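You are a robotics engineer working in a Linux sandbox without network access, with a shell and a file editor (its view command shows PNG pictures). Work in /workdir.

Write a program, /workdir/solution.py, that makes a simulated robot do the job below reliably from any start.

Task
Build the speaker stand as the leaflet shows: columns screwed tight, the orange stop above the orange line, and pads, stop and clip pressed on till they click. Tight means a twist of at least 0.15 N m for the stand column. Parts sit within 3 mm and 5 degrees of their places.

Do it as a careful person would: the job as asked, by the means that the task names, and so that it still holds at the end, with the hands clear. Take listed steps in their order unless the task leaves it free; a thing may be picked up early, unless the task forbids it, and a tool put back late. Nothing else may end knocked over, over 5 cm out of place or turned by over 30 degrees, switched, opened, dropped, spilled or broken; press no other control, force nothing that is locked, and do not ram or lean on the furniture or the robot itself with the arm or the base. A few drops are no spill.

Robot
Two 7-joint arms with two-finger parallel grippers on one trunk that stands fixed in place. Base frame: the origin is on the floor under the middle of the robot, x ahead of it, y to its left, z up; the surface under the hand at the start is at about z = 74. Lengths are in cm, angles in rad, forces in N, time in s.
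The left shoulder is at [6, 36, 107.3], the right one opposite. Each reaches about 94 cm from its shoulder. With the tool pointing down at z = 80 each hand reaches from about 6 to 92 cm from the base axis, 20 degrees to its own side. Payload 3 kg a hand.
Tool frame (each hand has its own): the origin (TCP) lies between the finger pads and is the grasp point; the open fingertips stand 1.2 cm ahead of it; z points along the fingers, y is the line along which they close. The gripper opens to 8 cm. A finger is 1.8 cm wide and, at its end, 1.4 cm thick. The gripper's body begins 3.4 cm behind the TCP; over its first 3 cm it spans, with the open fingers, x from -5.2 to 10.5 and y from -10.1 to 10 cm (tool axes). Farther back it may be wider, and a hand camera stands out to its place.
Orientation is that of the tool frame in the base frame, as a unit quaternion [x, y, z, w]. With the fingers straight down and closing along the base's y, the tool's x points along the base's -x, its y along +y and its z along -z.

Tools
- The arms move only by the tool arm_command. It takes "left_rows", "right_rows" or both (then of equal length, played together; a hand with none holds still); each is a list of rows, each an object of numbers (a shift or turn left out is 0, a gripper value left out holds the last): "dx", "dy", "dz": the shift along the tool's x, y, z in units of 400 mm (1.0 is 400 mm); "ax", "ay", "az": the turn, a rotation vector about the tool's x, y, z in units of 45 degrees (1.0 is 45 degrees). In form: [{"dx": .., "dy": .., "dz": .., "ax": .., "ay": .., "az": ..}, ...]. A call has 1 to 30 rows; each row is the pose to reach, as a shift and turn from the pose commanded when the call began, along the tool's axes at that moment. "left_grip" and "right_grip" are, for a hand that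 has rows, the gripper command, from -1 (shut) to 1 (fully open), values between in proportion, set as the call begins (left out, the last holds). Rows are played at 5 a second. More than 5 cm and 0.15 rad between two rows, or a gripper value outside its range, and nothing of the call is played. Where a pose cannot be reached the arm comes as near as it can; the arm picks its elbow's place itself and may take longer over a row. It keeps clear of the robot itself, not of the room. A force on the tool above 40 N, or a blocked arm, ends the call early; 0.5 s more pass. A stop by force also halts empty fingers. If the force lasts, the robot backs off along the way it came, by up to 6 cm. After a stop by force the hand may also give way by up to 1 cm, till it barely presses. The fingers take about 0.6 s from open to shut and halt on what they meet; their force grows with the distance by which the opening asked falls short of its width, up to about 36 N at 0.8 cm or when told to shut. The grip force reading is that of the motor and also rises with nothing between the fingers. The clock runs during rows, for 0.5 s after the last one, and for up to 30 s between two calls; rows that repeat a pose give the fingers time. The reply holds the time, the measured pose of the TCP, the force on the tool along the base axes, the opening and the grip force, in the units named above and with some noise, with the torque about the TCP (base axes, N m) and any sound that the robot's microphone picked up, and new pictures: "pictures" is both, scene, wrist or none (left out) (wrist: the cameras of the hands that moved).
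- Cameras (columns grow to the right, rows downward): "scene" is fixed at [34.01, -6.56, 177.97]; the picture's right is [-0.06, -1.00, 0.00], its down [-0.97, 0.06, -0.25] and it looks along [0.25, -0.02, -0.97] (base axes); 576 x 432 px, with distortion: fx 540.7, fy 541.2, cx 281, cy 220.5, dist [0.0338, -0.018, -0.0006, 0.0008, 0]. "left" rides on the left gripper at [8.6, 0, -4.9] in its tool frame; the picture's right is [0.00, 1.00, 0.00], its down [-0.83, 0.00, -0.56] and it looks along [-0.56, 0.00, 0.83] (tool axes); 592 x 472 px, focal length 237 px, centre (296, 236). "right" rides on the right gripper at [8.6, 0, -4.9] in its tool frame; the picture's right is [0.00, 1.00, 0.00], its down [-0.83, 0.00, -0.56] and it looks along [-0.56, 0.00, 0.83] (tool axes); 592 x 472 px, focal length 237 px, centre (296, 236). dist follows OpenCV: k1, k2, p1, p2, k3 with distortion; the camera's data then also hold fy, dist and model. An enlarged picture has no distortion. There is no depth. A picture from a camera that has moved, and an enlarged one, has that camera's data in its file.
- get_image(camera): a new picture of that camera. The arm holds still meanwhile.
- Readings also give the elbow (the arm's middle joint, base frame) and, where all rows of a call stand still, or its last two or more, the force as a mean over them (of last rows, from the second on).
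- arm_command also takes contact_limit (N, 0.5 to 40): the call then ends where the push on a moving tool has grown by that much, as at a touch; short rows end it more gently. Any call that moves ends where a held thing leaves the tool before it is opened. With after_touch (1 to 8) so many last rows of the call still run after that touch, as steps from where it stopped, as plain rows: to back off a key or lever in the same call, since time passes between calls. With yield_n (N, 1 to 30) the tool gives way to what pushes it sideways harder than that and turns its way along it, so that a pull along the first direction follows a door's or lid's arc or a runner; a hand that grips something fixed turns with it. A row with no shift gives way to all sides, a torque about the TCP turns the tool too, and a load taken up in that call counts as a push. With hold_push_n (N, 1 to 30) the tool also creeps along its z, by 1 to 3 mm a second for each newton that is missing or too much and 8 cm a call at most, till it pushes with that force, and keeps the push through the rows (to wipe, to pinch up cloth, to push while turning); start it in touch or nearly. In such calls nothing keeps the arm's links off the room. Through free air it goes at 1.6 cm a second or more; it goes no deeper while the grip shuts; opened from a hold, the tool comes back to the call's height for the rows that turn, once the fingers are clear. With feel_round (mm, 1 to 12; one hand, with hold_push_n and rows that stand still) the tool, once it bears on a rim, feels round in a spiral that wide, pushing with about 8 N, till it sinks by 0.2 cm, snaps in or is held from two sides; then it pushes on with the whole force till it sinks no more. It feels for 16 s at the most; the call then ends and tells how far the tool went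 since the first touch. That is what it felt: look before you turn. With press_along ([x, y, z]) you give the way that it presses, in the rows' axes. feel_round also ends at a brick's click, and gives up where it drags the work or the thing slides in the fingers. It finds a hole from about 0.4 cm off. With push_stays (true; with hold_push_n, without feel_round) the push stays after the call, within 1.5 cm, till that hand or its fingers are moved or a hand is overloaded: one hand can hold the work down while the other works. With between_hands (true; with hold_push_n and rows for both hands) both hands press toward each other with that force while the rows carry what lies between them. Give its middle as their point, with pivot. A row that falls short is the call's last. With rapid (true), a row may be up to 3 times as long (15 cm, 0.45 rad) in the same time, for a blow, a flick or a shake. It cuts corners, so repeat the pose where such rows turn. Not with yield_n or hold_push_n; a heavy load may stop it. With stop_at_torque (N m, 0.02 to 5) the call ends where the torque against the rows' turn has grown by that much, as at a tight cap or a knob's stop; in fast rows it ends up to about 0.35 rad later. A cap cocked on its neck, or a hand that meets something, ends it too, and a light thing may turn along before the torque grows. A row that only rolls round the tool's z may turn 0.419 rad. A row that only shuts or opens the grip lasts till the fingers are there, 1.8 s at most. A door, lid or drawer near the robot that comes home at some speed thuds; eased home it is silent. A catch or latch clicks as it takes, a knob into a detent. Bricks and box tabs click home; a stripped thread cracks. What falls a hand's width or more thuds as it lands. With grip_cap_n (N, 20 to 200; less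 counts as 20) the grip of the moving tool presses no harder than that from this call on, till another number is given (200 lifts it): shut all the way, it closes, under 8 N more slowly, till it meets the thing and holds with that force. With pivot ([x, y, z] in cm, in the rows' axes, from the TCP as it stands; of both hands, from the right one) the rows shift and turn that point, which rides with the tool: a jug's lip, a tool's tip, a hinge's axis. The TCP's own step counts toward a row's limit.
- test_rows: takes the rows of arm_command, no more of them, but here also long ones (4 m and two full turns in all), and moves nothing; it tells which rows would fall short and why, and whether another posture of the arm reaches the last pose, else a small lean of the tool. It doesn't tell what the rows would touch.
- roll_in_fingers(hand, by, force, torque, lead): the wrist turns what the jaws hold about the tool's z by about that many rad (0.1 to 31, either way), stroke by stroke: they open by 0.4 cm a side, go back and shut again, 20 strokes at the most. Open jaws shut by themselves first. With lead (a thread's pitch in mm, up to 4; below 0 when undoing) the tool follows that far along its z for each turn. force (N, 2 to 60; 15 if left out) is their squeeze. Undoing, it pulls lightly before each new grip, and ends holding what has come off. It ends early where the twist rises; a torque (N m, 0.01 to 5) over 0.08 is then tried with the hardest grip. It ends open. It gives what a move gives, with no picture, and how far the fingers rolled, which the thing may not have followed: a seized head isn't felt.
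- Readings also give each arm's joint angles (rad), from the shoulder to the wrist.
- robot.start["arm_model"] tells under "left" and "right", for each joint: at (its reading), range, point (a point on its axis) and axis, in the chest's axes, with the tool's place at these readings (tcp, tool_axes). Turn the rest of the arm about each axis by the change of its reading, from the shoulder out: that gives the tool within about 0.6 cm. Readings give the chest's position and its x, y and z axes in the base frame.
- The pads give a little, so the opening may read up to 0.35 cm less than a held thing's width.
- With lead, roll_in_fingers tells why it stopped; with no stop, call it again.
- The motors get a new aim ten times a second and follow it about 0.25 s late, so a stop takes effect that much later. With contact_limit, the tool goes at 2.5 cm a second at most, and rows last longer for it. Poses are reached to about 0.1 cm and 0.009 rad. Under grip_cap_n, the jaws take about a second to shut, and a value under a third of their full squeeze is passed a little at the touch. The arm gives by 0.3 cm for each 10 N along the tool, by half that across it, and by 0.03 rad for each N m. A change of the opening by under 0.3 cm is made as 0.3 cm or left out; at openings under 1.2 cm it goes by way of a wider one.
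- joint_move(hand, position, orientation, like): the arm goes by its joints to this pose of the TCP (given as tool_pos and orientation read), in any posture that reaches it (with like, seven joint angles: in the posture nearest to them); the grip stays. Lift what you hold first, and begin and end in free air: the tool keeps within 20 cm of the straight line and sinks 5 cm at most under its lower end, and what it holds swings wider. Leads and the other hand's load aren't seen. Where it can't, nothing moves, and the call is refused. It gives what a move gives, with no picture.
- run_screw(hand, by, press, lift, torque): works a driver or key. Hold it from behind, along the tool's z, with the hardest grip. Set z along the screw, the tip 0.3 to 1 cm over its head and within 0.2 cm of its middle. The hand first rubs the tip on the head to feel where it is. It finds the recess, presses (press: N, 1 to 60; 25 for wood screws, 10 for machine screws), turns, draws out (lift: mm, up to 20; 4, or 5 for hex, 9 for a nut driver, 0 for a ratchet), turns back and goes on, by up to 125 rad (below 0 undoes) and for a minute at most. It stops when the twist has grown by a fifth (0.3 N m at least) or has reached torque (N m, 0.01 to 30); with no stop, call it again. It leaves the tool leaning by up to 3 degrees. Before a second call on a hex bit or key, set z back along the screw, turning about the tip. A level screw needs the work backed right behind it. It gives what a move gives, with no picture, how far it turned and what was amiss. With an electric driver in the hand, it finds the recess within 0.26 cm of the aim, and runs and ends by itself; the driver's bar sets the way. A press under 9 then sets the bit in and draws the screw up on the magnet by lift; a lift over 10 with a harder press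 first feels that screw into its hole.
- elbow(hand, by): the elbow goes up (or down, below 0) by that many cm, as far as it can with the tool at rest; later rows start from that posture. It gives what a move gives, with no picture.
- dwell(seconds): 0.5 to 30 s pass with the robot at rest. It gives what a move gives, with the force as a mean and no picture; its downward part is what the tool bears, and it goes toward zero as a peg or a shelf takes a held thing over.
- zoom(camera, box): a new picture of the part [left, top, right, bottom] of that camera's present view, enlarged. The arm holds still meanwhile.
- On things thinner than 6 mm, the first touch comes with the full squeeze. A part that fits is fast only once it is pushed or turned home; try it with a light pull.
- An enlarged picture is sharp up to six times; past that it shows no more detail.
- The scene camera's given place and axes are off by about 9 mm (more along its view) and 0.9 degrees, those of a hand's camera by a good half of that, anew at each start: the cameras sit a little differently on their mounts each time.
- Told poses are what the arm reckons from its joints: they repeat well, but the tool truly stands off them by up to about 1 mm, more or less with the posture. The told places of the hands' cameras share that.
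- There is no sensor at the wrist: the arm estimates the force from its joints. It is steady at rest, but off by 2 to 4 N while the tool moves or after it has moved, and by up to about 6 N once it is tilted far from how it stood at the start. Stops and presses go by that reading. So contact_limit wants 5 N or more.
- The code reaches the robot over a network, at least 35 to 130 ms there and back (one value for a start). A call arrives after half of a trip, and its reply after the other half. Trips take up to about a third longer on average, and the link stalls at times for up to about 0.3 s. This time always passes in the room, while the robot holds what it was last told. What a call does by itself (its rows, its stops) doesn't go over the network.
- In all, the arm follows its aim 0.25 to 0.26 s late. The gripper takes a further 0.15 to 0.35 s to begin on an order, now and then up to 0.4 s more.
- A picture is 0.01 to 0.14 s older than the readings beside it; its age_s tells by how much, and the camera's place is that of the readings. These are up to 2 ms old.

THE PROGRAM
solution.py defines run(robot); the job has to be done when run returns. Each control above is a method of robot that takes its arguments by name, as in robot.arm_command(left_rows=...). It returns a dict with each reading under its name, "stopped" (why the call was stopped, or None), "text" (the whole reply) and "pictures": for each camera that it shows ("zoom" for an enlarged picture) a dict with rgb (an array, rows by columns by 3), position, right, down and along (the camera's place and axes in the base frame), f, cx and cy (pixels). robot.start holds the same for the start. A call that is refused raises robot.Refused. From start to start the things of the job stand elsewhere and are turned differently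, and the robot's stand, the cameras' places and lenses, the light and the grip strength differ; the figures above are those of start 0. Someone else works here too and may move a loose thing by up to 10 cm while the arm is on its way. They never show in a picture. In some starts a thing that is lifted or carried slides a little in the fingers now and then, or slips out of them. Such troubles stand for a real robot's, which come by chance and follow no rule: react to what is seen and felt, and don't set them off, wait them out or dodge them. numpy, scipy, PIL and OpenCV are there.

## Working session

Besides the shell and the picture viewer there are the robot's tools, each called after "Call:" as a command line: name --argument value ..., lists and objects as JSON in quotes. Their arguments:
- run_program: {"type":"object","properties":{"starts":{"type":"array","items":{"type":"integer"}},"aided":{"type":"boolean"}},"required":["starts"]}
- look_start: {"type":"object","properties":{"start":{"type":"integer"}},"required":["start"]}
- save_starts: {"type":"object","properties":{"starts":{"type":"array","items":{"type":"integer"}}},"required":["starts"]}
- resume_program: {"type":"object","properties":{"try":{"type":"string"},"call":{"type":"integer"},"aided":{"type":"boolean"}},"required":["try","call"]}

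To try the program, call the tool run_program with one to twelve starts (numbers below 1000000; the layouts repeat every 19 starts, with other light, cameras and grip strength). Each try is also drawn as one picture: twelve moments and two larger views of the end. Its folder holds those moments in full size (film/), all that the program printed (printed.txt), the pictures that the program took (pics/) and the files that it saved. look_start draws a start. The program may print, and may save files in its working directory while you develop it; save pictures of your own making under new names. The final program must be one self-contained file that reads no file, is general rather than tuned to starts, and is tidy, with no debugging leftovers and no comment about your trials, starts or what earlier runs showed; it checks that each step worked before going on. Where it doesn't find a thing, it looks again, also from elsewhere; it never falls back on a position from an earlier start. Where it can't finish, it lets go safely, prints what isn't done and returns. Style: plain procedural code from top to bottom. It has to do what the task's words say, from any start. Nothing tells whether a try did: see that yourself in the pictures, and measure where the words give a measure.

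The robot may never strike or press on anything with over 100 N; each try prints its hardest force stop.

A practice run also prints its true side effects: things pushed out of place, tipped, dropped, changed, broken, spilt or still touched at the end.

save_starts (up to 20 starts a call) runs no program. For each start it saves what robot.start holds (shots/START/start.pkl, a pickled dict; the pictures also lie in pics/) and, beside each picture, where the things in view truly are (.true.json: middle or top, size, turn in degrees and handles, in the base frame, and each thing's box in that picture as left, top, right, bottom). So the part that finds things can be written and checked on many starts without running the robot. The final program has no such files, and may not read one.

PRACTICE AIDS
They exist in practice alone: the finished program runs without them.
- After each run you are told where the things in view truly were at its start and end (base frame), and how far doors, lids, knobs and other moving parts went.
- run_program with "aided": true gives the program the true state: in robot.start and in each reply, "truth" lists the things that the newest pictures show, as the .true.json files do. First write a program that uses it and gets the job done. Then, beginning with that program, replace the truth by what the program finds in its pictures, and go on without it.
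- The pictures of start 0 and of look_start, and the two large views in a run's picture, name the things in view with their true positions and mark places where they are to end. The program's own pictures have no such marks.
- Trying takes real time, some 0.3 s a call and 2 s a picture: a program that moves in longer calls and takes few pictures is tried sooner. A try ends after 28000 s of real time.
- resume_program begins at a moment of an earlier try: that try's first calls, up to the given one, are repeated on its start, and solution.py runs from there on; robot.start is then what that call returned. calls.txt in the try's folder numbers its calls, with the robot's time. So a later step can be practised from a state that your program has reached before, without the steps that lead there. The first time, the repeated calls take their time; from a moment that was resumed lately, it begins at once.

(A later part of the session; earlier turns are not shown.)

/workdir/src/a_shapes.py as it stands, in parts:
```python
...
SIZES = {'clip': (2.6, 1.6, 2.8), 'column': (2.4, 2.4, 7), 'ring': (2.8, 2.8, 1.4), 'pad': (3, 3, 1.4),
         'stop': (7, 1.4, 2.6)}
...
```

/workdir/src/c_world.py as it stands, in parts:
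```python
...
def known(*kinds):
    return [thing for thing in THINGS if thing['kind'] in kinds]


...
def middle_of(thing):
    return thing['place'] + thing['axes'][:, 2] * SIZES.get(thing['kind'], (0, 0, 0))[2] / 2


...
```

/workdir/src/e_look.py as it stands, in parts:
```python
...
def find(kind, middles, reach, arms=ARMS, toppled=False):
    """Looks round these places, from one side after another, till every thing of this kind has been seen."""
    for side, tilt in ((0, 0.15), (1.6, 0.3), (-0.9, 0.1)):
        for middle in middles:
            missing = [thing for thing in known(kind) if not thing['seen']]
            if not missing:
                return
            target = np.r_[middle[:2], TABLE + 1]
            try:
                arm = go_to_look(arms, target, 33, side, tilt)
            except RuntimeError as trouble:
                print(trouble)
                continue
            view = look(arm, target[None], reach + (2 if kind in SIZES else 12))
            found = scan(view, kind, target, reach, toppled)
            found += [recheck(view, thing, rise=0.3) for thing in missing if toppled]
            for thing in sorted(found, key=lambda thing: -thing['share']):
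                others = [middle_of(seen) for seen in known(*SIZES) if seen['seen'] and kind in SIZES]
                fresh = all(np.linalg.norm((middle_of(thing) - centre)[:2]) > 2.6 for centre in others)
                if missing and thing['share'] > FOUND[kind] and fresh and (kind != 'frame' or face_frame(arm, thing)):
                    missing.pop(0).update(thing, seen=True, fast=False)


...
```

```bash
        if part['kind'] in CLICKING or not is_engaged(part, base, seat) or part['kind'] != 'column':
            play(arm, [{}] * 5, hold_push_n=force, feel_round=4, press_along=(-arm['axes'][2]).tolist())
        if not arm['clicked']:
            locate_load(arm)
            locate(arm, base)
        if arm['clicked'] or is_engaged(part, base, seat):
            part['fast'] = arm['clicked']
            let_go(arm)
            return release_frame(other(arm), base)
        rise(arm, 1.2)
    raise RuntimeError(f"the {part['kind']} does not go into its seat")


def push_home(part, base, seat):
    """Presses a part that sits loosely in its seat with the fingertips."""
    top, options = part['place'] + Z * SIZES[part['kind']][2], []
    for arm in ARMS:
        guards = [guard_for(other(arm), base, seat)] if base['kind'] == 'frame' else []
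        options += [(cost, arm, pose) for cost, pose in fingertip_poses(arm, top, YAWS, (0, 0.25, 0.5), THINGS + guards)]
    arm, pose = cheapest(options, f"press the {part['kind']}")
    park(other(arm))
    travel(arm, pose['place'] + 3 * Z, pose['axes'])
    hold_frame(other(arm), base, seat)
    arm['clicked'] = False
    bear_down(arm, pose, 30 if part['kind'] in CLICKING else 8)
    part['fast'] = arm['clicked']
    rise(arm, 6)
    release_frame(other(arm), base)
    return arm


def screw(column, plate, seat):
    """Turns a column that stands in its insert till the twist is a good deal more than the 0.15 N m asked for."""
    def grasp():
        return seat_place(plate, seat) + Z * (6.75 + np.clip(column['place'][2] - plate['place'][2], 0, 0.55))

    arm, axes = cheapest([(effort(arm, grasp(), down(yaw), 4, all_but(column))
                           + 0.03 * np.linalg.norm(arm['place'] - grasp()), arm, down(yaw))
                          for arm in ARMS for yaw in YAWS], 'turn the column')
    park(other(arm))
    travel(arm, grasp() + 6 * Z, axes)
    set_fingers(arm, 4)
    locate(arm, plate)
    move(arm, grasp() + 4 * Z, axes)
    move(arm, grasp(), axes, 0.3, contact_limit=10)
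    move(arm, grasp(), axes, 0.3, slack=0.06)
    for _ in range(2):
        reply = take_readings(arm['robot'].roll_in_fingers(hand=arm['name'], by=31, force=15, torque=0.22, lead=1.25))
        column['fast'] = 'torque asked for' in reply['text']
        if reply['stopped']:
            break
    set_fingers(arm, 4)
    rise(arm, 6)
    return arm


def bring(parts, base, seat):
    """Takes one of the loose parts to the seat and gives the part and the arm; or only stands one up, and gives None."""
    kind, ways = parts[0]['kind'], []
    for arm in ARMS:
        guards = [guard_for(other(arm), base, seat)] if base['kind'] == 'frame' else []
        goal = seat_place(base, seat) + Z * 0.5 * (kind == 'column'), base['axes'], 0
        ways += ways_to_carry(arm, parts, [goal], 1.35 if kind == 'column' else 0.6, guards)
    if min((way[0] for way in ways), default=np.inf) == np.inf:
        restand(parts, seat_place(base, seat))
        return None, None
    arm, part, spin, grip, _, axes = cheapest(ways, f'take the {kind}')
    seat_spin = base['axes'].T @ axes
    pick(arm, part, spin, *grip)
    insert(arm, base, seat, seat_spin)
    return part, arm


# ---------------------------------------------------------------- the job

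def reshape(kind, shape):
    SHAPES[kind], CREASES[kind] = shape, creases(shape)


def find_missing(*kinds):
    """Looks again for things that have gone from their places: there first, then all over the work area."""
    for kind in kinds:
        last = [thing['place'] for thing in known(kind) if not thing['seen'] and thing['place'][2] > 0]
        elsewhere = [thing['place'] for thing in known('plate', 'column tray', 'frame tray') if thing['seen']]
        find(kind, last + elsewhere, 15, toppled=True)
        if not any(thing['seen'] for thing in known(kind)):
            raise LookupError(f'the {kind} is nowhere to be seen')


def recover():
    """Puts back what is held and takes both hands up from the work."""
    for arm in sorted(ARMS, key=lambda arm: not arm['load']):
        try:
            if arm['load']:
                rise(arm, 2.5)
                park(other(arm)) if other(arm)['place'][2] > 90 else rise(other(arm), 6)
                set_down(arm, *arm['origin'])
        except RuntimeError as trouble:
            print(trouble)
        if arm['load']:
            slide(arm, np.r_[arm['place'][:2], TABLE], arm['axes'], 0.2, contact_limit=6)
            arm['load']['seen'] = False
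            let_go(arm)
        elif arm['place'][2] < 92:
            if arm['opening'] > 0.2:
                set_fingers(arm, arm['opening'] + 1)
            rise(arm, 6)


def mount(kind, base, seat):
    """Does one step of the leaflet, and goes on trying till a look shows that the part is home."""
    for _ in range(12):
        try:
            find_missing('plate', base['kind'], kind)
            parts = [part for part in known(kind) if part['seen']]
            part = next((part for part in parts if is_engaged(part, base, seat)), None)
            if part is None or kind == 'frame':
                part, arm = bring(parts, base, seat)
            else:
                arm = screw(part, base, seat) if kind == 'column' else push_home(part, base, seat)
            if part is None:
                continue
            if part['fast']:
                part.update(place=seat_place(base, seat))
            locate(arm, base)
            locate(arm, part, rise=0.3)
            if height_in_seat(part, base, seat) < 0.25 and (part['fast'] or kind in ('ring', 'frame')):
                if kind != 'frame':
                    THINGS[:] = all_but(part)
                    reshape(base['kind'], SHAPES[base['kind']] + [(role, is_round, middle + seat, half)
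                                                                  for role, is_round, middle, half in SHAPES[kind]])
                return
        except RuntimeError as trouble:
            print(f'Trying again: {trouble}.')
            recover()
    raise LookupError(f'the {kind} would not go home')


def survey():
    """Finds the plate, calibrates both cameras on it, and finds the trays, the parts and what stands near them."""
    left, right = ARMS
    plate, leaflet = known('plate')[0], known('leaflet')[0]
    for arm in (right, left):
        for _ in range(3):
            try:
                find('plate', [np.array([58.0, y, TABLE]) for y in (-12, 12, -36)], 22, [arm])
                if plate['seen']:
                    find('leaflet', [plate['place'] + 14 * X], 16, [arm])
                    calibrate(arm, plate)
                    break
            except RuntimeError as trouble:
                print(f'Trying again: {trouble}.')
        else:
            raise LookupError('the base plate could not be measured')
        leaflet['seen'] = arm is left
        tray = known('column tray' if arm is left else 'frame tray')[0]
        beside = plate['place'] + 27 * Y * arm['side']
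        find(tray['kind'], [beside], 12, [arm])
        for kind in ('ring', 'pad', 'column') if arm is left else ('frame', 'stop', 'basket', 'clip'):
            middle = tray['place'] if tray['seen'] else beside
            find(kind, [middle + 20 * (X - Y) if kind == 'basket' else middle], 15, [arm])


def wake(robot):
    """Sets up the arms from the first readings, and the list of things that are yet to be found."""
    start = robot.start
    for kind, shape in BARE_SHAPES.items():
        reshape(kind, shape)
    THINGS[:] = [dict(kind=kind, place=np.zeros(3), axes=np.eye(3), seen=False, fast=False)
                 for kind in FOUND for _ in range(4 if kind in ROUND else 1)]
    ARMS[:] = [dict(kind='hand', name=name, side=side, robot=robot, load=None, clicked=False, trim=np.zeros(6),
                    shoulder=np.array([6, 36 * side, start['chest position'][2]])) for name, side in (('left', 1), ('right', -1))]
    SHUNNED.clear()
    take_readings(start)
    for arm in ARMS:
        arm['first view'] = view_of(arm, start['pictures'][arm['name']])


def run(robot):
    wake(robot)
    plate, frame = known('plate')[0], known('frame')[0]
    steps = ([('clip', plate, CLIP_SEAT)] + [('column', plate, insert) for insert in INSERTS]
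             + [('ring', plate, insert + 7 * Z) for insert in INSERTS] + [('frame', plate, FRAME_SEAT)]
             + [('pad', frame, stud) for stud in STUDS] + [('stop', frame, STOP_SEAT)])
    try:
        survey()
        order = [kind for kind, _, _ in steps]
        steps.sort(key=lambda step: (order.index(step[0]), -np.linalg.norm(seat_place(plate, step[2]) - ARMS[0]['shoulder'])))
        while steps:
            mount(*steps[0])
            steps.pop(0)
        print('The speaker stand is built.')
    except (LookupError, RuntimeError, robot.Refused) as trouble:
        print(f"Stopped because {trouble}. Not done: {', '.join(kind for kind, _, _ in steps)}.")
        recover()
    for arm in ARMS:
        try:
            park(arm)
        except RuntimeError as trouble:
            print(trouble)
E
cat > dev/appendix.py <<'E'


# ================= development appendix
import builtins, pickle, time, traceback
_F=open('out.txt','w'); _D=dict(clock=0,truth=[],n=0,views=[],t0=time.time(),calls=0)
_NAMES={'stand base plate':'plate','top frame':'frame','stand column':'column','damper ring':'ring','cork pad':'pad','front stop':'stop','cable clip':'clip'}
_MID={'plate':-0.3,'frame':0.7,'column':4.25,'ring':0.7,'pad':0.7,'stop':1.3,'clip':1.4}
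def _log(*a): builtins.print(f"{_D['clock']:6.1f} #{_D['calls']}",*a,file=_F,flush=True)
def print(*a): _log('PRINT',*a); builtins.print(f"[{_D['clock']:.0f}]",*a)
def _r(v,n=2): return np.round(v,n).tolist()
def _err(t):
    ts=[x for x in _D['truth'] if _NAMES.get(x['name'])==t['kind']]
    if not ts: return ''
    c=t['place']+t['axes'][:,2]*_MID[t['kind']]; x=min(ts,key=lambda x:np.linalg.norm(c-x['centre']))
    y='' if t['kind'] in ROUND else f" dyaw {np.degrees(wrap(heading(t['axes'][:,0])-np.radians(x['yaw']),np.pi if t['kind'] in SIZES else 2*np.pi)):.1f}"
    return f"err {_r(c-x['centre'])}{y} tilt {np.degrees(np.arccos(min(1,t['axes'][2,2]))):.1f}/{x['tilt']}"
def _yt(axes): return f"yaw {np.degrees(wrap(heading(axes[:,1])-np.pi/2)):.0f} tilt {np.arctan2(axes[2,0],-axes[2,2]):.2f}"
class _Robot:
    def __init__(s,r): s.r=r; s.start=r.start; s.Refused=r.Refused
    def __getattr__(s,name):
        def f(**k):
            r=getattr(s.r,name)(**k); _D['clock']=r.get('clock',_D['clock']); _D['calls']+=1
            if name=='zoom': _D['truth']=r.get('truth',[]); _D['rgb']=r['pictures']['zoom']['rgb']; return r
            h=k.get('hand') or ('left' if 'left_rows' in k else 'right')
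            ex=[l.split('; the comm')[0].split('hand): ')[-1][:150] for l in r['text'].split('\n') if not l.startswith(('left_','right_','chest','clock')) and 'joints allow' not in l]
            opt={a:b for a,b in k.items() if not a.endswith('_rows') and a not in('press_along','hand')}
            _log('      .',h[0],len(k.get(h+'_rows',[])),opt or '',r[h+'_tool_pos'],_yt(Rotation.from_quat(r[h+'_orientation']).as_matrix()),'F',r[h+'_contact_force'],'o',r[h+'_opening'],ex or '')
            return r
        return f
def _wrap(name,after=None,before=None):
    f=globals()[name]
    def g(*a,**k):
        if before: before(*a,**k)
        try: r=f(*a,**k)
        except Exception:
            if after and name in('locate','locate_load'): after(None,*a,**k)
            raise
        if after: after(r,*a,**k)
        return r
    globals()[name]=g
def _keep(view,tag,things):
    v={k:x for k,x in view.items() if k not in('image','screens')}
    v.update(jpg=cv2.imencode('.jpg',_D['rgb'],[1,95])[1],tag=tag,clock=_D['clock'],truth=_D['truth'],screens=[{k:t[k] for k in('kind','place','axes')} for t in view['screens']],
             things=[{k:t.get(k) for k in('kind','place','axes','share')} for t in things],shapes={k:SHAPES[k] for k in('plate','frame')},world=[dict(t) for t in THINGS])
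    _D['views'].append(v); return len(_D['views'])-1
def _look(r,*a,**k): _D['view']=r
_wrap('look',_look)
def _recheck(r,view,t,*a,**k): _log('   see',t['kind'],f"v{_keep(view,'see',[r,t])} share {r['share']:.2f} moved {_r(r['place']-t['place'])}",_err(r))
_wrap('recheck',_recheck)
def _scan(r,view,kind,middle,reach,toppled):
    top=[]
    for t in sorted(r,key=lambda t:-t['share']):
        if t['share']>0.2 and all(np.linalg.norm(middle_of(t)-middle_of(o))>1 for o in top): top.append(t)
    top=top[:6 if kind in ROUND else 3]
    _log('  scan',kind,f"v{_keep(view,'scan',top)} n={len(r)}",' | '.join(f"{t['share']:.2f} {_r(t['place'],1)} {_err(t)}" for t in top))
    _D['views'][-1]['args']=(kind,middle,reach,toppled)
_wrap('scan',_scan)
def _fit(r,view,kind,place,axes,*a,**k):
    _D.setdefault('fits',[]).append(r[2])
    if kind=='pegs': _log('   pegs',f"v{_keep(view,'pegs',[dict(kind=kind,place=r[0],axes=r[1],share=r[2])])} {r[2]:.2f}")
_wrap('fit',_fit)
def _load0(arm): _D['prior']=dict(arm['load'])
def _load(r,arm):
    t=arm['load']; _log('   held',t['kind'],f"v{_keep(_D['view'],'held',[t,_D['prior']])} shares {_r(_D['fits'][-4:])} moved {_r((t['place']-_D['prior']['place'])@arm['axes'])} offset {_r(arm['offset'])}",_err(t))
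_wrap('locate_load',_load,_load0)
def _cal(r,arm,plate): _log('CAL',arm['name'],_r(arm['trim'][:3]),_r(np.degrees(arm['trim'][3:])),_err(plate))
_wrap('calibrate',_cal)
_wrap('mount',lambda r,kind,base,seat:_log('DONE',kind),lambda kind,base,seat:_log('MOUNT',kind,_r(seat_place(base,seat),1),f"real {time.time()-_D['t0']:.0f} cpu {time.process_time():.0f}"))
def _cheap(r,options,what):
    if what.startswith(('take','press','turn','hold')): _log('  plan',what,f"{min(o[0] for o in options):.1f}",*([r[0]['name'],_r(r[1]['place'],1),_yt(r[1]['axes']@r[2]@r[3][1]),'->',_yt(r[5]@r[3][1]),'w',r[3][2]] if what.startswith('take') else []))
_wrap('cheapest',_cheap)
def _eng(r,part,base,seat):
    o=(part['place']-base['place'])@base['axes']-seat
    if np.linalg.norm(o)<3: _log('   seat',part['kind'],_r(o),f"tilt {np.degrees(np.arccos(min(1,(base['axes'].T@part['axes'])[2,2]))):.1f}",r==np.inf and 'OFF' or '')
_wrap('height_in_seat',_eng)
_run=run
def run(robot):
    try: _run(_Robot(robot))
    except BaseException: print(traceback.format_exc())
    finally: pickle.dump(_D['views'],open('views.pkl','wb')); _log('END',f"real {time.time()-_D['t0']:.0f} cpu {time.process_time():.0f}")
E
cat > build.sh <<'E'
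#!/bin/bash
cd /workdir
if [ "$1" = final ]; then cat src/*.py > solution.py; else cat src/*.py dev/appendix.py $1 > solution.py; fi
python3 -m py_compile solution.py && wc -l solution.py
E
chmod +x build.sh; ./build.sh; python3 -m pyflakes solution.py 2>&1 | head
```

```text
1174 solution.py
python3.13: No module named pyflakes
```

```bash
cd /workdir; python3 - <<'E'
s=open('src/e_look.py').read()
s=s.replace('''                others = [middle_of(seen) for seen in known(*SIZES) if seen['seen'] and kind in SIZES]
                fresh = all(np.linalg.norm((middle_of(thing) - centre)[:2]) > 2.6 for centre in others)
''','''                fresh = all(np.linalg.norm(middle_of(thing) - middle_of(seen)) > (2.6 if seen['kind'] == kind else 1.2)
                            for seen in known(*SIZES) if seen['seen'] and kind in SIZES)
''')
open('src/e_look.py','w').write(s)
E
cat > dev/limit1.py <<'E'
_mount=mount
def mount(kind,base,seat):
    if kind!='clip': raise LookupError('dev limit')
    _mount(kind,base,seat)
E
./build.sh dev/limit1.py
```

```text
1178 solution.py
```

Call:
run_program --starts '[2,9]' --aided true

```text
start 2: the program ran to its end; ended at 136 s after 80 calls; force stops 0; side effects: none; picture: runs/013_start2/film.png
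truly, at the start (base frame, cm): stand base plate middle [65.9, -11.3, 75.1], turned 103.0 degrees; top frame middle [59.2, -48.6, 76.3], turned -165.0 degrees; damper ring middle [61.9, 23.4, 75.1], turned -89.0 degrees; damper ring middle [62.1, 17.4, 75.1], turned -89.0 degrees; damper ring middle [62.2, 11.4, 75.1], turned -89.0 degrees; damper ring middle [62.3, 5.4, 75.1], turned -89.0 degrees; stand column middle [71.4, 23.6, 79.6], turned -89.0 degrees; cork pad middle [52.9, 23.2, 75.1], turned -89.0 degrees; stand column middle [71.6, 17.6, 79.6], turned -89.0 degrees; cork pad middle [53.1, 17.2, 75.1], turned -89.0 degrees; stand column middle [71.7, 11.6, 79.6], turned -89.0 degrees; cork pad middle [53.2, 11.2, 75.1], turned -89.0 degrees; stand column middle [71.8, 5.6, 79.6], turned -89.0 degrees; cork pad middle [53.3, 5.2, 75.1], turned -89.0 degrees; front stop middle [76.3, -35.8, 75.7], turned -92.0 degrees; cable clip middle [75.3, -51.4, 75.2], turned -67.0 degrees
truly, at the end (base frame, cm): stand base plate middle [65.9, -11.3, 75.1], turned 103.0 degrees; top frame middle [59.2, -48.6, 76.3], turned -165.0 degrees; damper ring middle [61.9, 23.4, 75.1], turned -89.0 degrees; damper ring middle [62.1, 17.4, 75.1], turned -89.0 degrees; damper ring middle [62.2, 11.4, 75.1], turned -89.0 degrees; damper ring middle [62.3, 5.4, 75.1], turned -89.0 degrees; stand column middle [71.4, 23.6, 79.6], turned -89.0 degrees; cork pad middle [52.9, 23.2, 75.1], turned -89.0 degrees; stand column middle [71.6, 17.6, 79.6], turned -89.0 degrees; cork pad middle [53.1, 17.2, 75.1], turned -89.0 degrees; stand column middle [71.7, 11.6, 79.6], turned -89.0 degrees; cork pad middle [53.2, 11.2, 75.1], turned -89.0 degrees; stand column middle [71.8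, 5.6, 79.6], turned -89.0 degrees; cork pad middle [53.3, 5.2, 75.1], turned -89.0 degrees; front stop middle [76.3, -35.8, 75.7], turned -92.0 degrees; cable clip middle [75.3, -51.4, 75.2], turned -67.0 degrees
[51] no way to look there
[65] no way to look there
[65] no way to look there
[65] no way to look there
[88] Trying again: the left hand did not get to its place.
[88] no way to look there
[88] no way to look there
[88] no way to look there
[91] Trying again: the left hand did not get to its place.
[91] no way to look there
[91] no way to look there
[91] no way to look there
[128] Trying again: no way to take the clip.
[128] Trying again: no way to take the clip.
[128] Trying again: no way to take the clip.
[128] Trying again: no way to take the clip.
[128] Trying again: no way to take the clip.
[128] Trying again: no way to take the clip.
[128] Trying again: no way to take the clip.
[128] Trying again: no way to take the clip.
[128] Trying again: no way to take the clip.
[128] Trying again: no way to take the clip.
[128] Trying again: no way to take the clip.
[128] Trying again: no way to take the clip.
[128] Stopped because the clip would not go home. Not done: clip, column, column, column, column, ring, ring, ring, ring, frame, pad, pad, pad, pad, stop.

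start 9: the program ran to its end; ended at 81 s after 39 calls; force stops 0; side effects: none; picture: runs/013_start9/film.png
truly, at the start (base frame, cm): stand base plate middle [70.3, -19.7, 75.1], turned -85.0 degrees; top frame middle [60.8, -52.8, 76.4], turned -97.0 degrees; damper ring middle [67.0, 19.2, 75.1], turned -91.0 degrees; damper ring middle [66.9, 13.2, 75.1], turned -91.0 degrees; damper ring middle [66.7, 7.2, 75.1], turned -91.0 degrees; damper ring middle [66.6, 1.2, 75.1], turned -91.0 degrees; stand column middle [76.5, 19.0, 79.6], turned -91.0 degrees; cork pad middle [58.0, 19.4, 75.1], turned -91.0 degrees; stand column middle [76.4, 13.0, 79.6], turned -91.0 degrees; cork pad middle [57.9, 13.4, 75.1], turned -91.0 degrees; stand column middle [76.2, 7.0, 79.6], turned -91.0 degrees; cork pad middle [57.7, 7.4, 75.1], turned -91.0 degrees; stand column middle [76.1, 1.0, 79.6], turned -91.0 degrees; cork pad middle [57.6, 1.4, 75.1], turned -91.0 degrees; front stop middle [79.8, -40.7, 75.7], turned -92.0 degrees; cable clip middle [79.5, -51.7, 75.8], turned -92.0 degrees
truly, at the end (base frame, cm): stand base plate middle [70.3, -19.7, 75.1], turned -85.0 degrees; top frame middle [60.8, -52.8, 76.4], turned -97.0 degrees; damper ring middle [67.0, 19.2, 75.1], turned -91.0 degrees; damper ring middle [66.9, 13.2, 75.1], turned -91.0 degrees; damper ring middle [66.7, 7.2, 75.1], turned -91.0 degrees; damper ring middle [66.6, 1.2, 75.1], turned -91.0 degrees; stand column middle [76.5, 19.0, 79.6], turned -91.0 degrees; cork pad middle [58.0, 19.4, 75.1], turned -91.0 degrees; stand column middle [76.4, 13.0, 79.6], turned -91.0 degrees; cork pad middle [57.9, 13.4, 75.1], turned -91.0 degrees; stand column middle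 [76.2, 7.0, 79.6], turned -91.0 degrees; cork pad middle [57.7, 7.4, 75.1], turned -91.0 degrees; stand column middle [76.1, 1.0, 79.6], turned -91.0 degrees; cork pad middle [57.6, 1.4, 75.1], turned -91.0 degrees; front stop middle [79.8, -40.7, 75.7], turned -92.0 degrees; cable clip middle [79.5, -51.7, 75.8], turned -92.0 degrees
[6] no way to look there
[54] no way to look there
[54] no way to look there
[54] no way to look there
[66] no way to look there
[66] no way to look there
[66] no way to look there
[66] Trying again: no way to look there.
[66] no way to look there
[66] no way to look there
[66] no way to look there
[66] Trying again: no way to look there.
[66] no way to look there
[66] no way to look there
[66] no way to look there
[66] Trying again: no way to look there.
[66] Stopped because the base plate could not be measured. Not done: clip, column, column, column, column, ring, ring, ring, ring, frame, pad, pad, pad, pad, stop.
```

```bash
cd /workdir; cut -c1-330 runs/013_start2/out.txt | grep -v "no way"; echo; cut -c1-330 runs/013_start9/out.txt | grep -v "  \. "
```

```text
   2.9 #1       . l 10  [39.94, 50.08, 100.78] yaw -0 tilt 0.00 F [0.2, 0.4, 0.3] o 8.0 
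   3.6 #2       . l 1  [40.03, 49.96, 99.99] yaw -0 tilt 0.00 F [-1.7, 0.6, 1.0] o 8.0 
   4.4 #3       . r 1  [52.33, -18.09, 101.87] yaw 0 tilt 0.00 F [-0.1, 1.1, -0.9] o 8.0 
   5.9 #4       . r 5  [55.94, -12.97, 101.93] yaw 25 tilt 0.15 F [-1.8, -0.5, 0.2] o 8.0 
   5.9 #5   scan plate v0 n=1 0.77 [66.4, -11.4, 75.8] err [0.49, -0.06, 0.41] dyaw 0.5 tilt 0.7/0
  17.2 #6       . r 14  [81.67, -13.22, 101.9] yaw 123 tilt 0.15 F [-1.1, 0.5, 0.0] o 8.0 
  17.2 #7   scan leaflet v1 n=1 0.56 [81.7, -7.8, 74.0] 
  21.3 #8       . r 15  [61.99, -13.24, 101.89] yaw 22 tilt -0.00 F [1.3, 0.4, -0.4] o 8.0 
  22.1 #9       . r 1  [62.0, -13.24, 99.0] yaw 22 tilt 0.00 F [-0.5, 1.3, 0.5] o 8.0 
  24.7 #11       . r 10  [66.91, -11.99, 98.98] yaw -41 tilt 0.10 F [-0.6, 0.4, 0.2] o 8.0 
  25.8 #12       . r 3  [67.15, -12.06, 90.11] yaw -41 tilt 0.10 F [0.1, 1.0, -0.2] o 8.0 
  31.1 #14       . r 23  [65.38, -3.45, 89.85] yaw 97 tilt 0.59 F [-1.9, -0.1, 0.0] o 8.0 
  34.5 #16       . r 14  [64.68, -12.82, 89.93] yaw 39 tilt -0.15 F [-1.1, 1.4, 1.6] o 8.0 
  35.2 #17       . r 1  [64.68, -12.85, 89.29] yaw 39 tilt -0.15 F [-0.6, 1.1, 1.5] o 8.0 
  36.1 #19       . r 1  [64.67, -12.92, 89.99] yaw 39 tilt -0.15 F [-1.4, 2.0, -1.0] o 8.0 
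  38.4 #20       . r 9  [66.39, -10.48, 90.12] yaw 91 tilt 0.10 F [-1.6, -0.3, 0.1] o 8.0 
  39.2 #22       . r 1  [66.38, -10.51, 92.56] yaw 91 tilt 0.10 F [-1.0, 0.2, -0.8] o 8.0 
  42.1 #23       . r 11  [63.37, -10.14, 92.61] yaw 160 tilt 0.30 F [-0.1, 1.2, 0.0] o 8.0 
  42.1 #24 CAL right [-0.06, 0.27, 0.56] [-0.21, 0.44, -0.06] err [-0.1, 0.11, 0.0] dyaw 0.5 tilt 0.0/0
  44.4 #25       . r 3  [63.38, -10.15, 102.5] yaw 160 tilt 0.29 F [-0.6, 0.9, 0.0] o 8.0 
  49.5 #26       . r 23  [63.78, -38.59, 102.39] yaw -2 tilt 0.15 F [0.3, 1.1, -1.4] o 8.0 
  49.5 #27   scan frame tray v2 n=1 0.57 [64.8, -40.5, 74.0] 
  50.8 #28       . r 1  [62.87, -40.73, 102.41] yaw -4 tilt 0.15 F [0.0, 1.3, -0.8] o 8.0 
  50.8 #29   scan frame v3 n=1 0.57 [59.1, -48.5, 75.7] err [-0.11, 0.07, 0.08] dyaw -179.8 tilt 2.6/2
  50.8 #30    pegs v4 0.04
  50.8 #31    pegs v5 0.70
  50.8 #32   scan stop v6 n=8 0.84 [76.3, -35.6, 74.4] err [-0.05, 0.15, -0.04] dyaw 0.4 tilt 0.4/0 | 0.52 [74.7, -36.3, 74.4] err [-1.6, -0.46, 0.01] dyaw 0.2 tilt 0.0/0 | 0.49 [77.7, -35.6, 74.4] err [1.41, 0.16, -0.04] dyaw 0.6 tilt 0.8/0
  58.8 #33       . r 20  [83.51, -58.61, 102.48] yaw 135 tilt 0.30 F [-2.1, 1.3, -0.2] o 8.0 
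  59.5 #34       . r 1  [83.53, -58.58, 101.28] yaw 134 tilt 0.31 F [-1.5, 1.4, 1.1] o 8.0 
  59.5 #35   scan basket v7 n=1 0.54 [87.4, -67.9, 74.1] 
  60.8 #36       . r 1  [83.59, -58.58, 102.42] yaw 134 tilt 0.30 F [-0.6, 0.2, 0.7] o 8.0 
  65.3 #37       . r 20  [62.81, -40.75, 102.45] yaw -5 tilt 0.15 F [-0.1, 1.0, -1.5] o 8.0 
  65.3 #38   scan clip v8 n=46 0.67 [76.6, -50.7, 75.2] err [-0.03, 0.19, 0.01] dyaw -0.6 tilt 90.1/90 | 0.42 [52.1, -41.4, 77.1] err [-24.56, 9.61, 1.89] dyaw -7.4 tilt 90.0/90 | 0.39 [53.5, -40.5, 76.3] err [-21.81, 10.86, 2.49] dyaw 81.3 tilt 0.0/90
  73.6 #39       . r 8  [40.19, -50.07, 102.57] yaw -0 tilt 0.01 F [-1.1, 0.2, 0.1] o 8.0 
  75.1 #40       . r 1  [39.91, -49.99, 100.05] yaw -0 tilt -0.00 F [-1.0, 0.6, -0.3] o 8.0 
  79.3 #41       . l 18  [62.21, -8.19, 99.98] yaw -38 tilt 0.00 F [-2.0, 0.2, 0.5] o 8.0 
  80.1 #42       . l 1  [61.94, -8.22, 98.71] yaw -39 tilt -0.00 F [-2.7, 1.2, 0.1] o 8.0 
  82.9 #44       . l 10  [66.61, -10.92, 98.66] yaw 25 tilt 0.11 F [-1.6, 1.4, 2.0] o 8.0 
  84.0 #45       . l 3  [66.66, -10.81, 89.85] yaw 25 tilt 0.10 F [-1.6, 1.6, 2.1] o 8.0 
  86.5 #47       . l 23  [64.64, -12.17, 89.67] yaw -19 tilt 0.23 F [0.9, 1.2, 1.8] o 8.0 ['left hand out of reach, approached as far as the arm can: row 8 (row 8: the arm is stretched; short by 0.3 cm and 0.105 rad)']
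  87.5 #48       . l 20  [64.33, -12.03, 89.71] yaw -23 tilt 0.24 F [0.1, 1.4, 1.3] o 8.0 ['left hand out of reach, approached as far as the arm can: row 1 (row 1: the arm is stretched; short by 0.2 cm and 0.052 rad)']
  88.2 #49       . l 19  [64.05, -12.05, 89.72] yaw -26 tilt 0.25 F [-0.9, 0.4, 1.6] o 8.0 ['left hand out of reach, approached as far as the arm can: row 1 (row 1: the arm is stretched; short by 0.2 cm and 0.052 rad)']
  88.2 #49 PRINT Trying again: the left hand did not get to its place.
  89.3 #50       . l 3  [63.88, -11.9, 92.64] yaw -26 tilt 0.25 F [-0.3, 0.5, 2.1] o 8.0 ['left hand out of reach, approached as far as the arm can: row 2 (row 2: the arm is stretched; short by 3.0 cm and 0.0 rad)']
  90.0 #51       . l 2  [63.79, -11.81, 93.71] yaw -26 tilt 0.25 F [0.0, 1.4, 1.9] o 8.0 ['left hand out of reach, approached as far as the arm can: row 1 (row 1: the arm is stretched; short by 1.9 cm and 0.0 rad)']
  90.8 #52       . l 2  [63.71, -11.84, 94.35] yaw -26 tilt 0.25 F [-0.3, 1.3, 2.6] o 8.0 ['left hand out of reach, approached as far as the arm can: row 1 (row 1: the arm is stretched; short by 1.9 cm and 0.0 rad)']
  90.8 #52 PRINT Trying again: the left hand did not get to its place.
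  91.5 #53       . l 2  [63.58, -11.67, 95.29] yaw -26 tilt 0.25 F [-0.8, 0.3, 2.4] o 8.0 ['left hand out of reach, approached as far as the arm can: row 1 (row 1: the arm is stretched; short by 1.1 cm and 0.0 rad)']
  92.3 #54       . l 1  [63.5, -11.62, 96.36] yaw -26 tilt 0.25 F [0.4, 0.4, 1.9] o 8.0 ['left hand out of reach, approached as far as the arm can: row 1 (row 1: the arm is stretched; short by 2.3 cm and 0.0 rad)']
  94.1 #55       . l 6  [62.92, -7.31, 98.7] yaw -53 tilt 0.00 F [-1.4, 1.0, 1.8] o 8.0 
  97.3 #57       . l 12  [66.6, -11.02, 98.76] yaw 25 tilt 0.10 F [-0.4, 0.2, -0.1] o 8.0 
  98.5 #58       . l 3  [66.56, -10.81, 89.84] yaw 25 tilt 0.10 F [-0.5, 1.0, 1.2] o 8.0 
 104.0 #60       . l 23  [60.12, -11.75, 89.6] yaw -123 tilt 0.47 F [0.9, 2.6, -0.3] o 8.0 
 106.1 #61       . l 8  [57.85, -12.01, 89.52] yaw -173 tilt 0.61 F [0.5, 2.2, 2.2] o 8.0 
 111.2 #63       . l 22  [64.44, -9.32, 89.5] yaw -55 tilt -0.15 F [-0.5, 3.3, 0.9] o 8.0 
 111.9 #64       . l 1  [64.44, -9.32, 88.96] yaw -55 tilt -0.15 F [-0.6, 3.1, 1.9] o 8.0 
 112.8 #66       . l 1  [64.45, -9.3, 89.81] yaw -55 tilt -0.15 F [-0.4, 3.3, 0.9] o 8.0 
 115.2 #67       . l 9  [65.45, -12.04, 89.75] yaw -107 tilt 0.10 F [-0.8, 1.1, 2.0] o 8.0 
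 116.0 #69       . l 1  [65.45, -12.01, 92.18] yaw -107 tilt 0.10 F [-1.8, 2.4, 1.2] o 8.0 
 118.7 #70       . l 11  [62.57, -11.42, 92.34] yaw -176 tilt 0.30 F [-0.9, 1.8, 1.3] o 8.0 
 118.7 #71 CAL left [-0.13, -0.36, -0.25] [0.35, -0.02, 0.08] err [-0.05, 0.07, -0.03] dyaw 0.1 tilt 0.0/0
 121.2 #72       . l 3  [62.58, -11.4, 101.73] yaw -176 tilt 0.30 F [-1.1, 1.3, 1.3] o 8.0 
 126.4 #73       . l 23  [63.75, 17.03, 101.84] yaw -19 tilt 0.15 F [0.3, 1.7, 1.9] o 8.0 
 126.4 #74   scan column tray v9 n=1 0.65 [62.1, 14.5, 74.1] 
 127.9 #75       . l 2  [59.83, 15.88, 101.7] yaw -21 tilt 0.15 F [0.8, 2.7, 0.7] o 8.0 
 127.9 #76   scan ring v10 n=10 0.86 [62.0, 17.5, 74.5] err [-0.1, 0.08, 0.07] tilt 0.0/0 | 0.86 [61.9, 23.5, 74.5] err [0.02, 0.07, 0.07] tilt 0.0/0 | 0.84 [62.1, 11.5, 74.5] err [-0.12, 0.08, 0.07] tilt 0.0/0 | 0.80 [62.2, 5.5, 74.5] err [-0.15, 0.08, 0.07] tilt 0.0/0 | 0.30 [63.2, 5.6, 74.5] err [0.85, 0.15, 0.09] tilt 0.0/0 
 127.9 #77   scan pad v11 n=12 0.80 [53.1, 11.4, 74.5] err [-0.12, 0.16, 0.08] tilt 0.0/0 | 0.76 [53.2, 5.4, 74.5] err [-0.12, 0.16, 0.09] tilt 0.0/0 | 0.72 [53.0, 23.4, 74.5] err [0.05, 0.16, 0.08] tilt 0.1/0 | 0.64 [53.0, 17.3, 74.5] err [-0.1, 0.1, 0.09] tilt 0.0/0
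 127.9 #78   scan column v12 n=121 0.80 [71.6, 11.6, 75.4] err [-0.07, -0.04, 0.08] tilt 0.3/0 | 0.78 [71.5, 23.6, 75.4] err [0.06, -0.01, 0.1] tilt 0.1/0 | 0.78 [71.7, 5.6, 75.4] err [-0.13, -0.03, 0.1] tilt 0.3/0 | 0.75 [71.5, 17.6, 75.4] err [-0.08, -0.01, 0.1] tilt 0.1/0 | 0.42 [70.3, 6.5, 75.5] err [-1.53, 0.92, 0.11] tilt 
 127.9 #78 MOUNT clip [57.9, -13.1, 75.4] real 119 cpu 26
 127.9 #78 PRINT Stopped because the clip would not go home. Not done: clip, column, column, column, column, ring, ring, ring, ring, frame, pad, pad, pad, pad, stop.
 135.3 #79       . l 12  [40.06, 49.98, 101.74] yaw -0 tilt 0.00 F [-0.3, 0.6, 0.8] o 8.0 
 136.1 #80       . l 1  [40.06, 50.03, 100.06] yaw 0 tilt 0.01 F [-0.2, 0.1, 2.6] o 8.0 
 136.1 #80 END real 124 cpu 27

   6.2 #5   scan plate v0 n=1 0.87 [69.9, -20.4, 75.2] err [-0.43, -0.71, -0.19] dyaw -0.5 tilt 0.6/0
   6.2 #5 PRINT no way to look there
  18.8 #8   scan leaflet v1 n=1 0.72 [88.6, -14.8, 74.0] 
  44.9 #25 CAL right [-0.59, 0.43, -0.16] [0.27, -0.1, -0.43] err [0.03, -0.02, -0.04] dyaw -0.0 tilt 0.0/0
  52.2 #28   scan frame tray v2 n=1 0.63 [68.5, -45.4, 74.1] 
  53.6 #30   scan frame v3 n=1 0.67 [60.9, -52.8, 75.6] err [0.1, -0.02, -0.11] dyaw -179.9 tilt 1.8/2
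  53.6 #31    pegs v4 0.01
  53.6 #32    pegs v5 0.85
  53.6 #33   scan stop v6 n=7 0.88 [79.8, -40.7, 74.4] err [0.03, -0.01, -0.01] dyaw 0.6 tilt 0.1/0 | 0.50 [79.7, -43.2, 74.4] err [-0.07, -2.53, 0.04] dyaw 0.5 tilt 0.1/0 | 0.47 [79.9, -38.7, 74.4] err [0.07, 1.99, 0.04] dyaw -0.3 tilt 0.1/0
  53.6 #33 PRINT no way to look there
  53.6 #33 PRINT no way to look there
  53.6 #33 PRINT no way to look there
  53.6 #34   scan clip v7 n=47 0.46 [55.6, -44.4, 76.2] err [-23.91, 7.25, 1.79] dyaw 83.9 tilt 0.0/0 | 0.45 [58.1, -44.7, 76.2] err [-21.44, 6.96, 1.79] dyaw 86.0 tilt 0.0/0 | 0.44 [53.1, -54.9, 74.5] err [-26.44, -3.23, 0.07] dyaw -3.7 tilt 0.2/0
  66.5 #37   scan clip v8 n=89 0.80 [79.6, -51.7, 74.4] err [0.08, -0.03, 0.02] dyaw -0.0 tilt 0.1/0 | 0.60 [68.1, -57.2, 74.5] err [-11.43, -5.49, 0.05] dyaw -5.0 tilt 0.1/0 | 0.57 [68.1, -56.7, 76.2] err [-11.38, -5.02, 1.79] dyaw -5.0 tilt 0.1/0
  66.5 #37 PRINT no way to look there
  66.5 #37 PRINT no way to look there
  66.5 #37 PRINT no way to look there
  66.5 #37 PRINT Trying again: no way to look there.
  66.5 #37 PRINT no way to look there
  66.5 #37 PRINT no way to look there
  66.5 #37 PRINT no way to look there
  66.5 #37 PRINT Trying again: no way to look there.
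  66.5 #37 PRINT no way to look there
  66.5 #37 PRINT no way to look there
  66.5 #37 PRINT no way to look there
  66.5 #37 PRINT Trying again: no way to look there.
  66.5 #37 PRINT Stopped because the base plate could not be measured. Not done: clip, column, column, column, column, ring, ring, ring, ring, frame, pad, pad, pad, pad, stop.
  81.5 #39 END real 87 cpu 30
```

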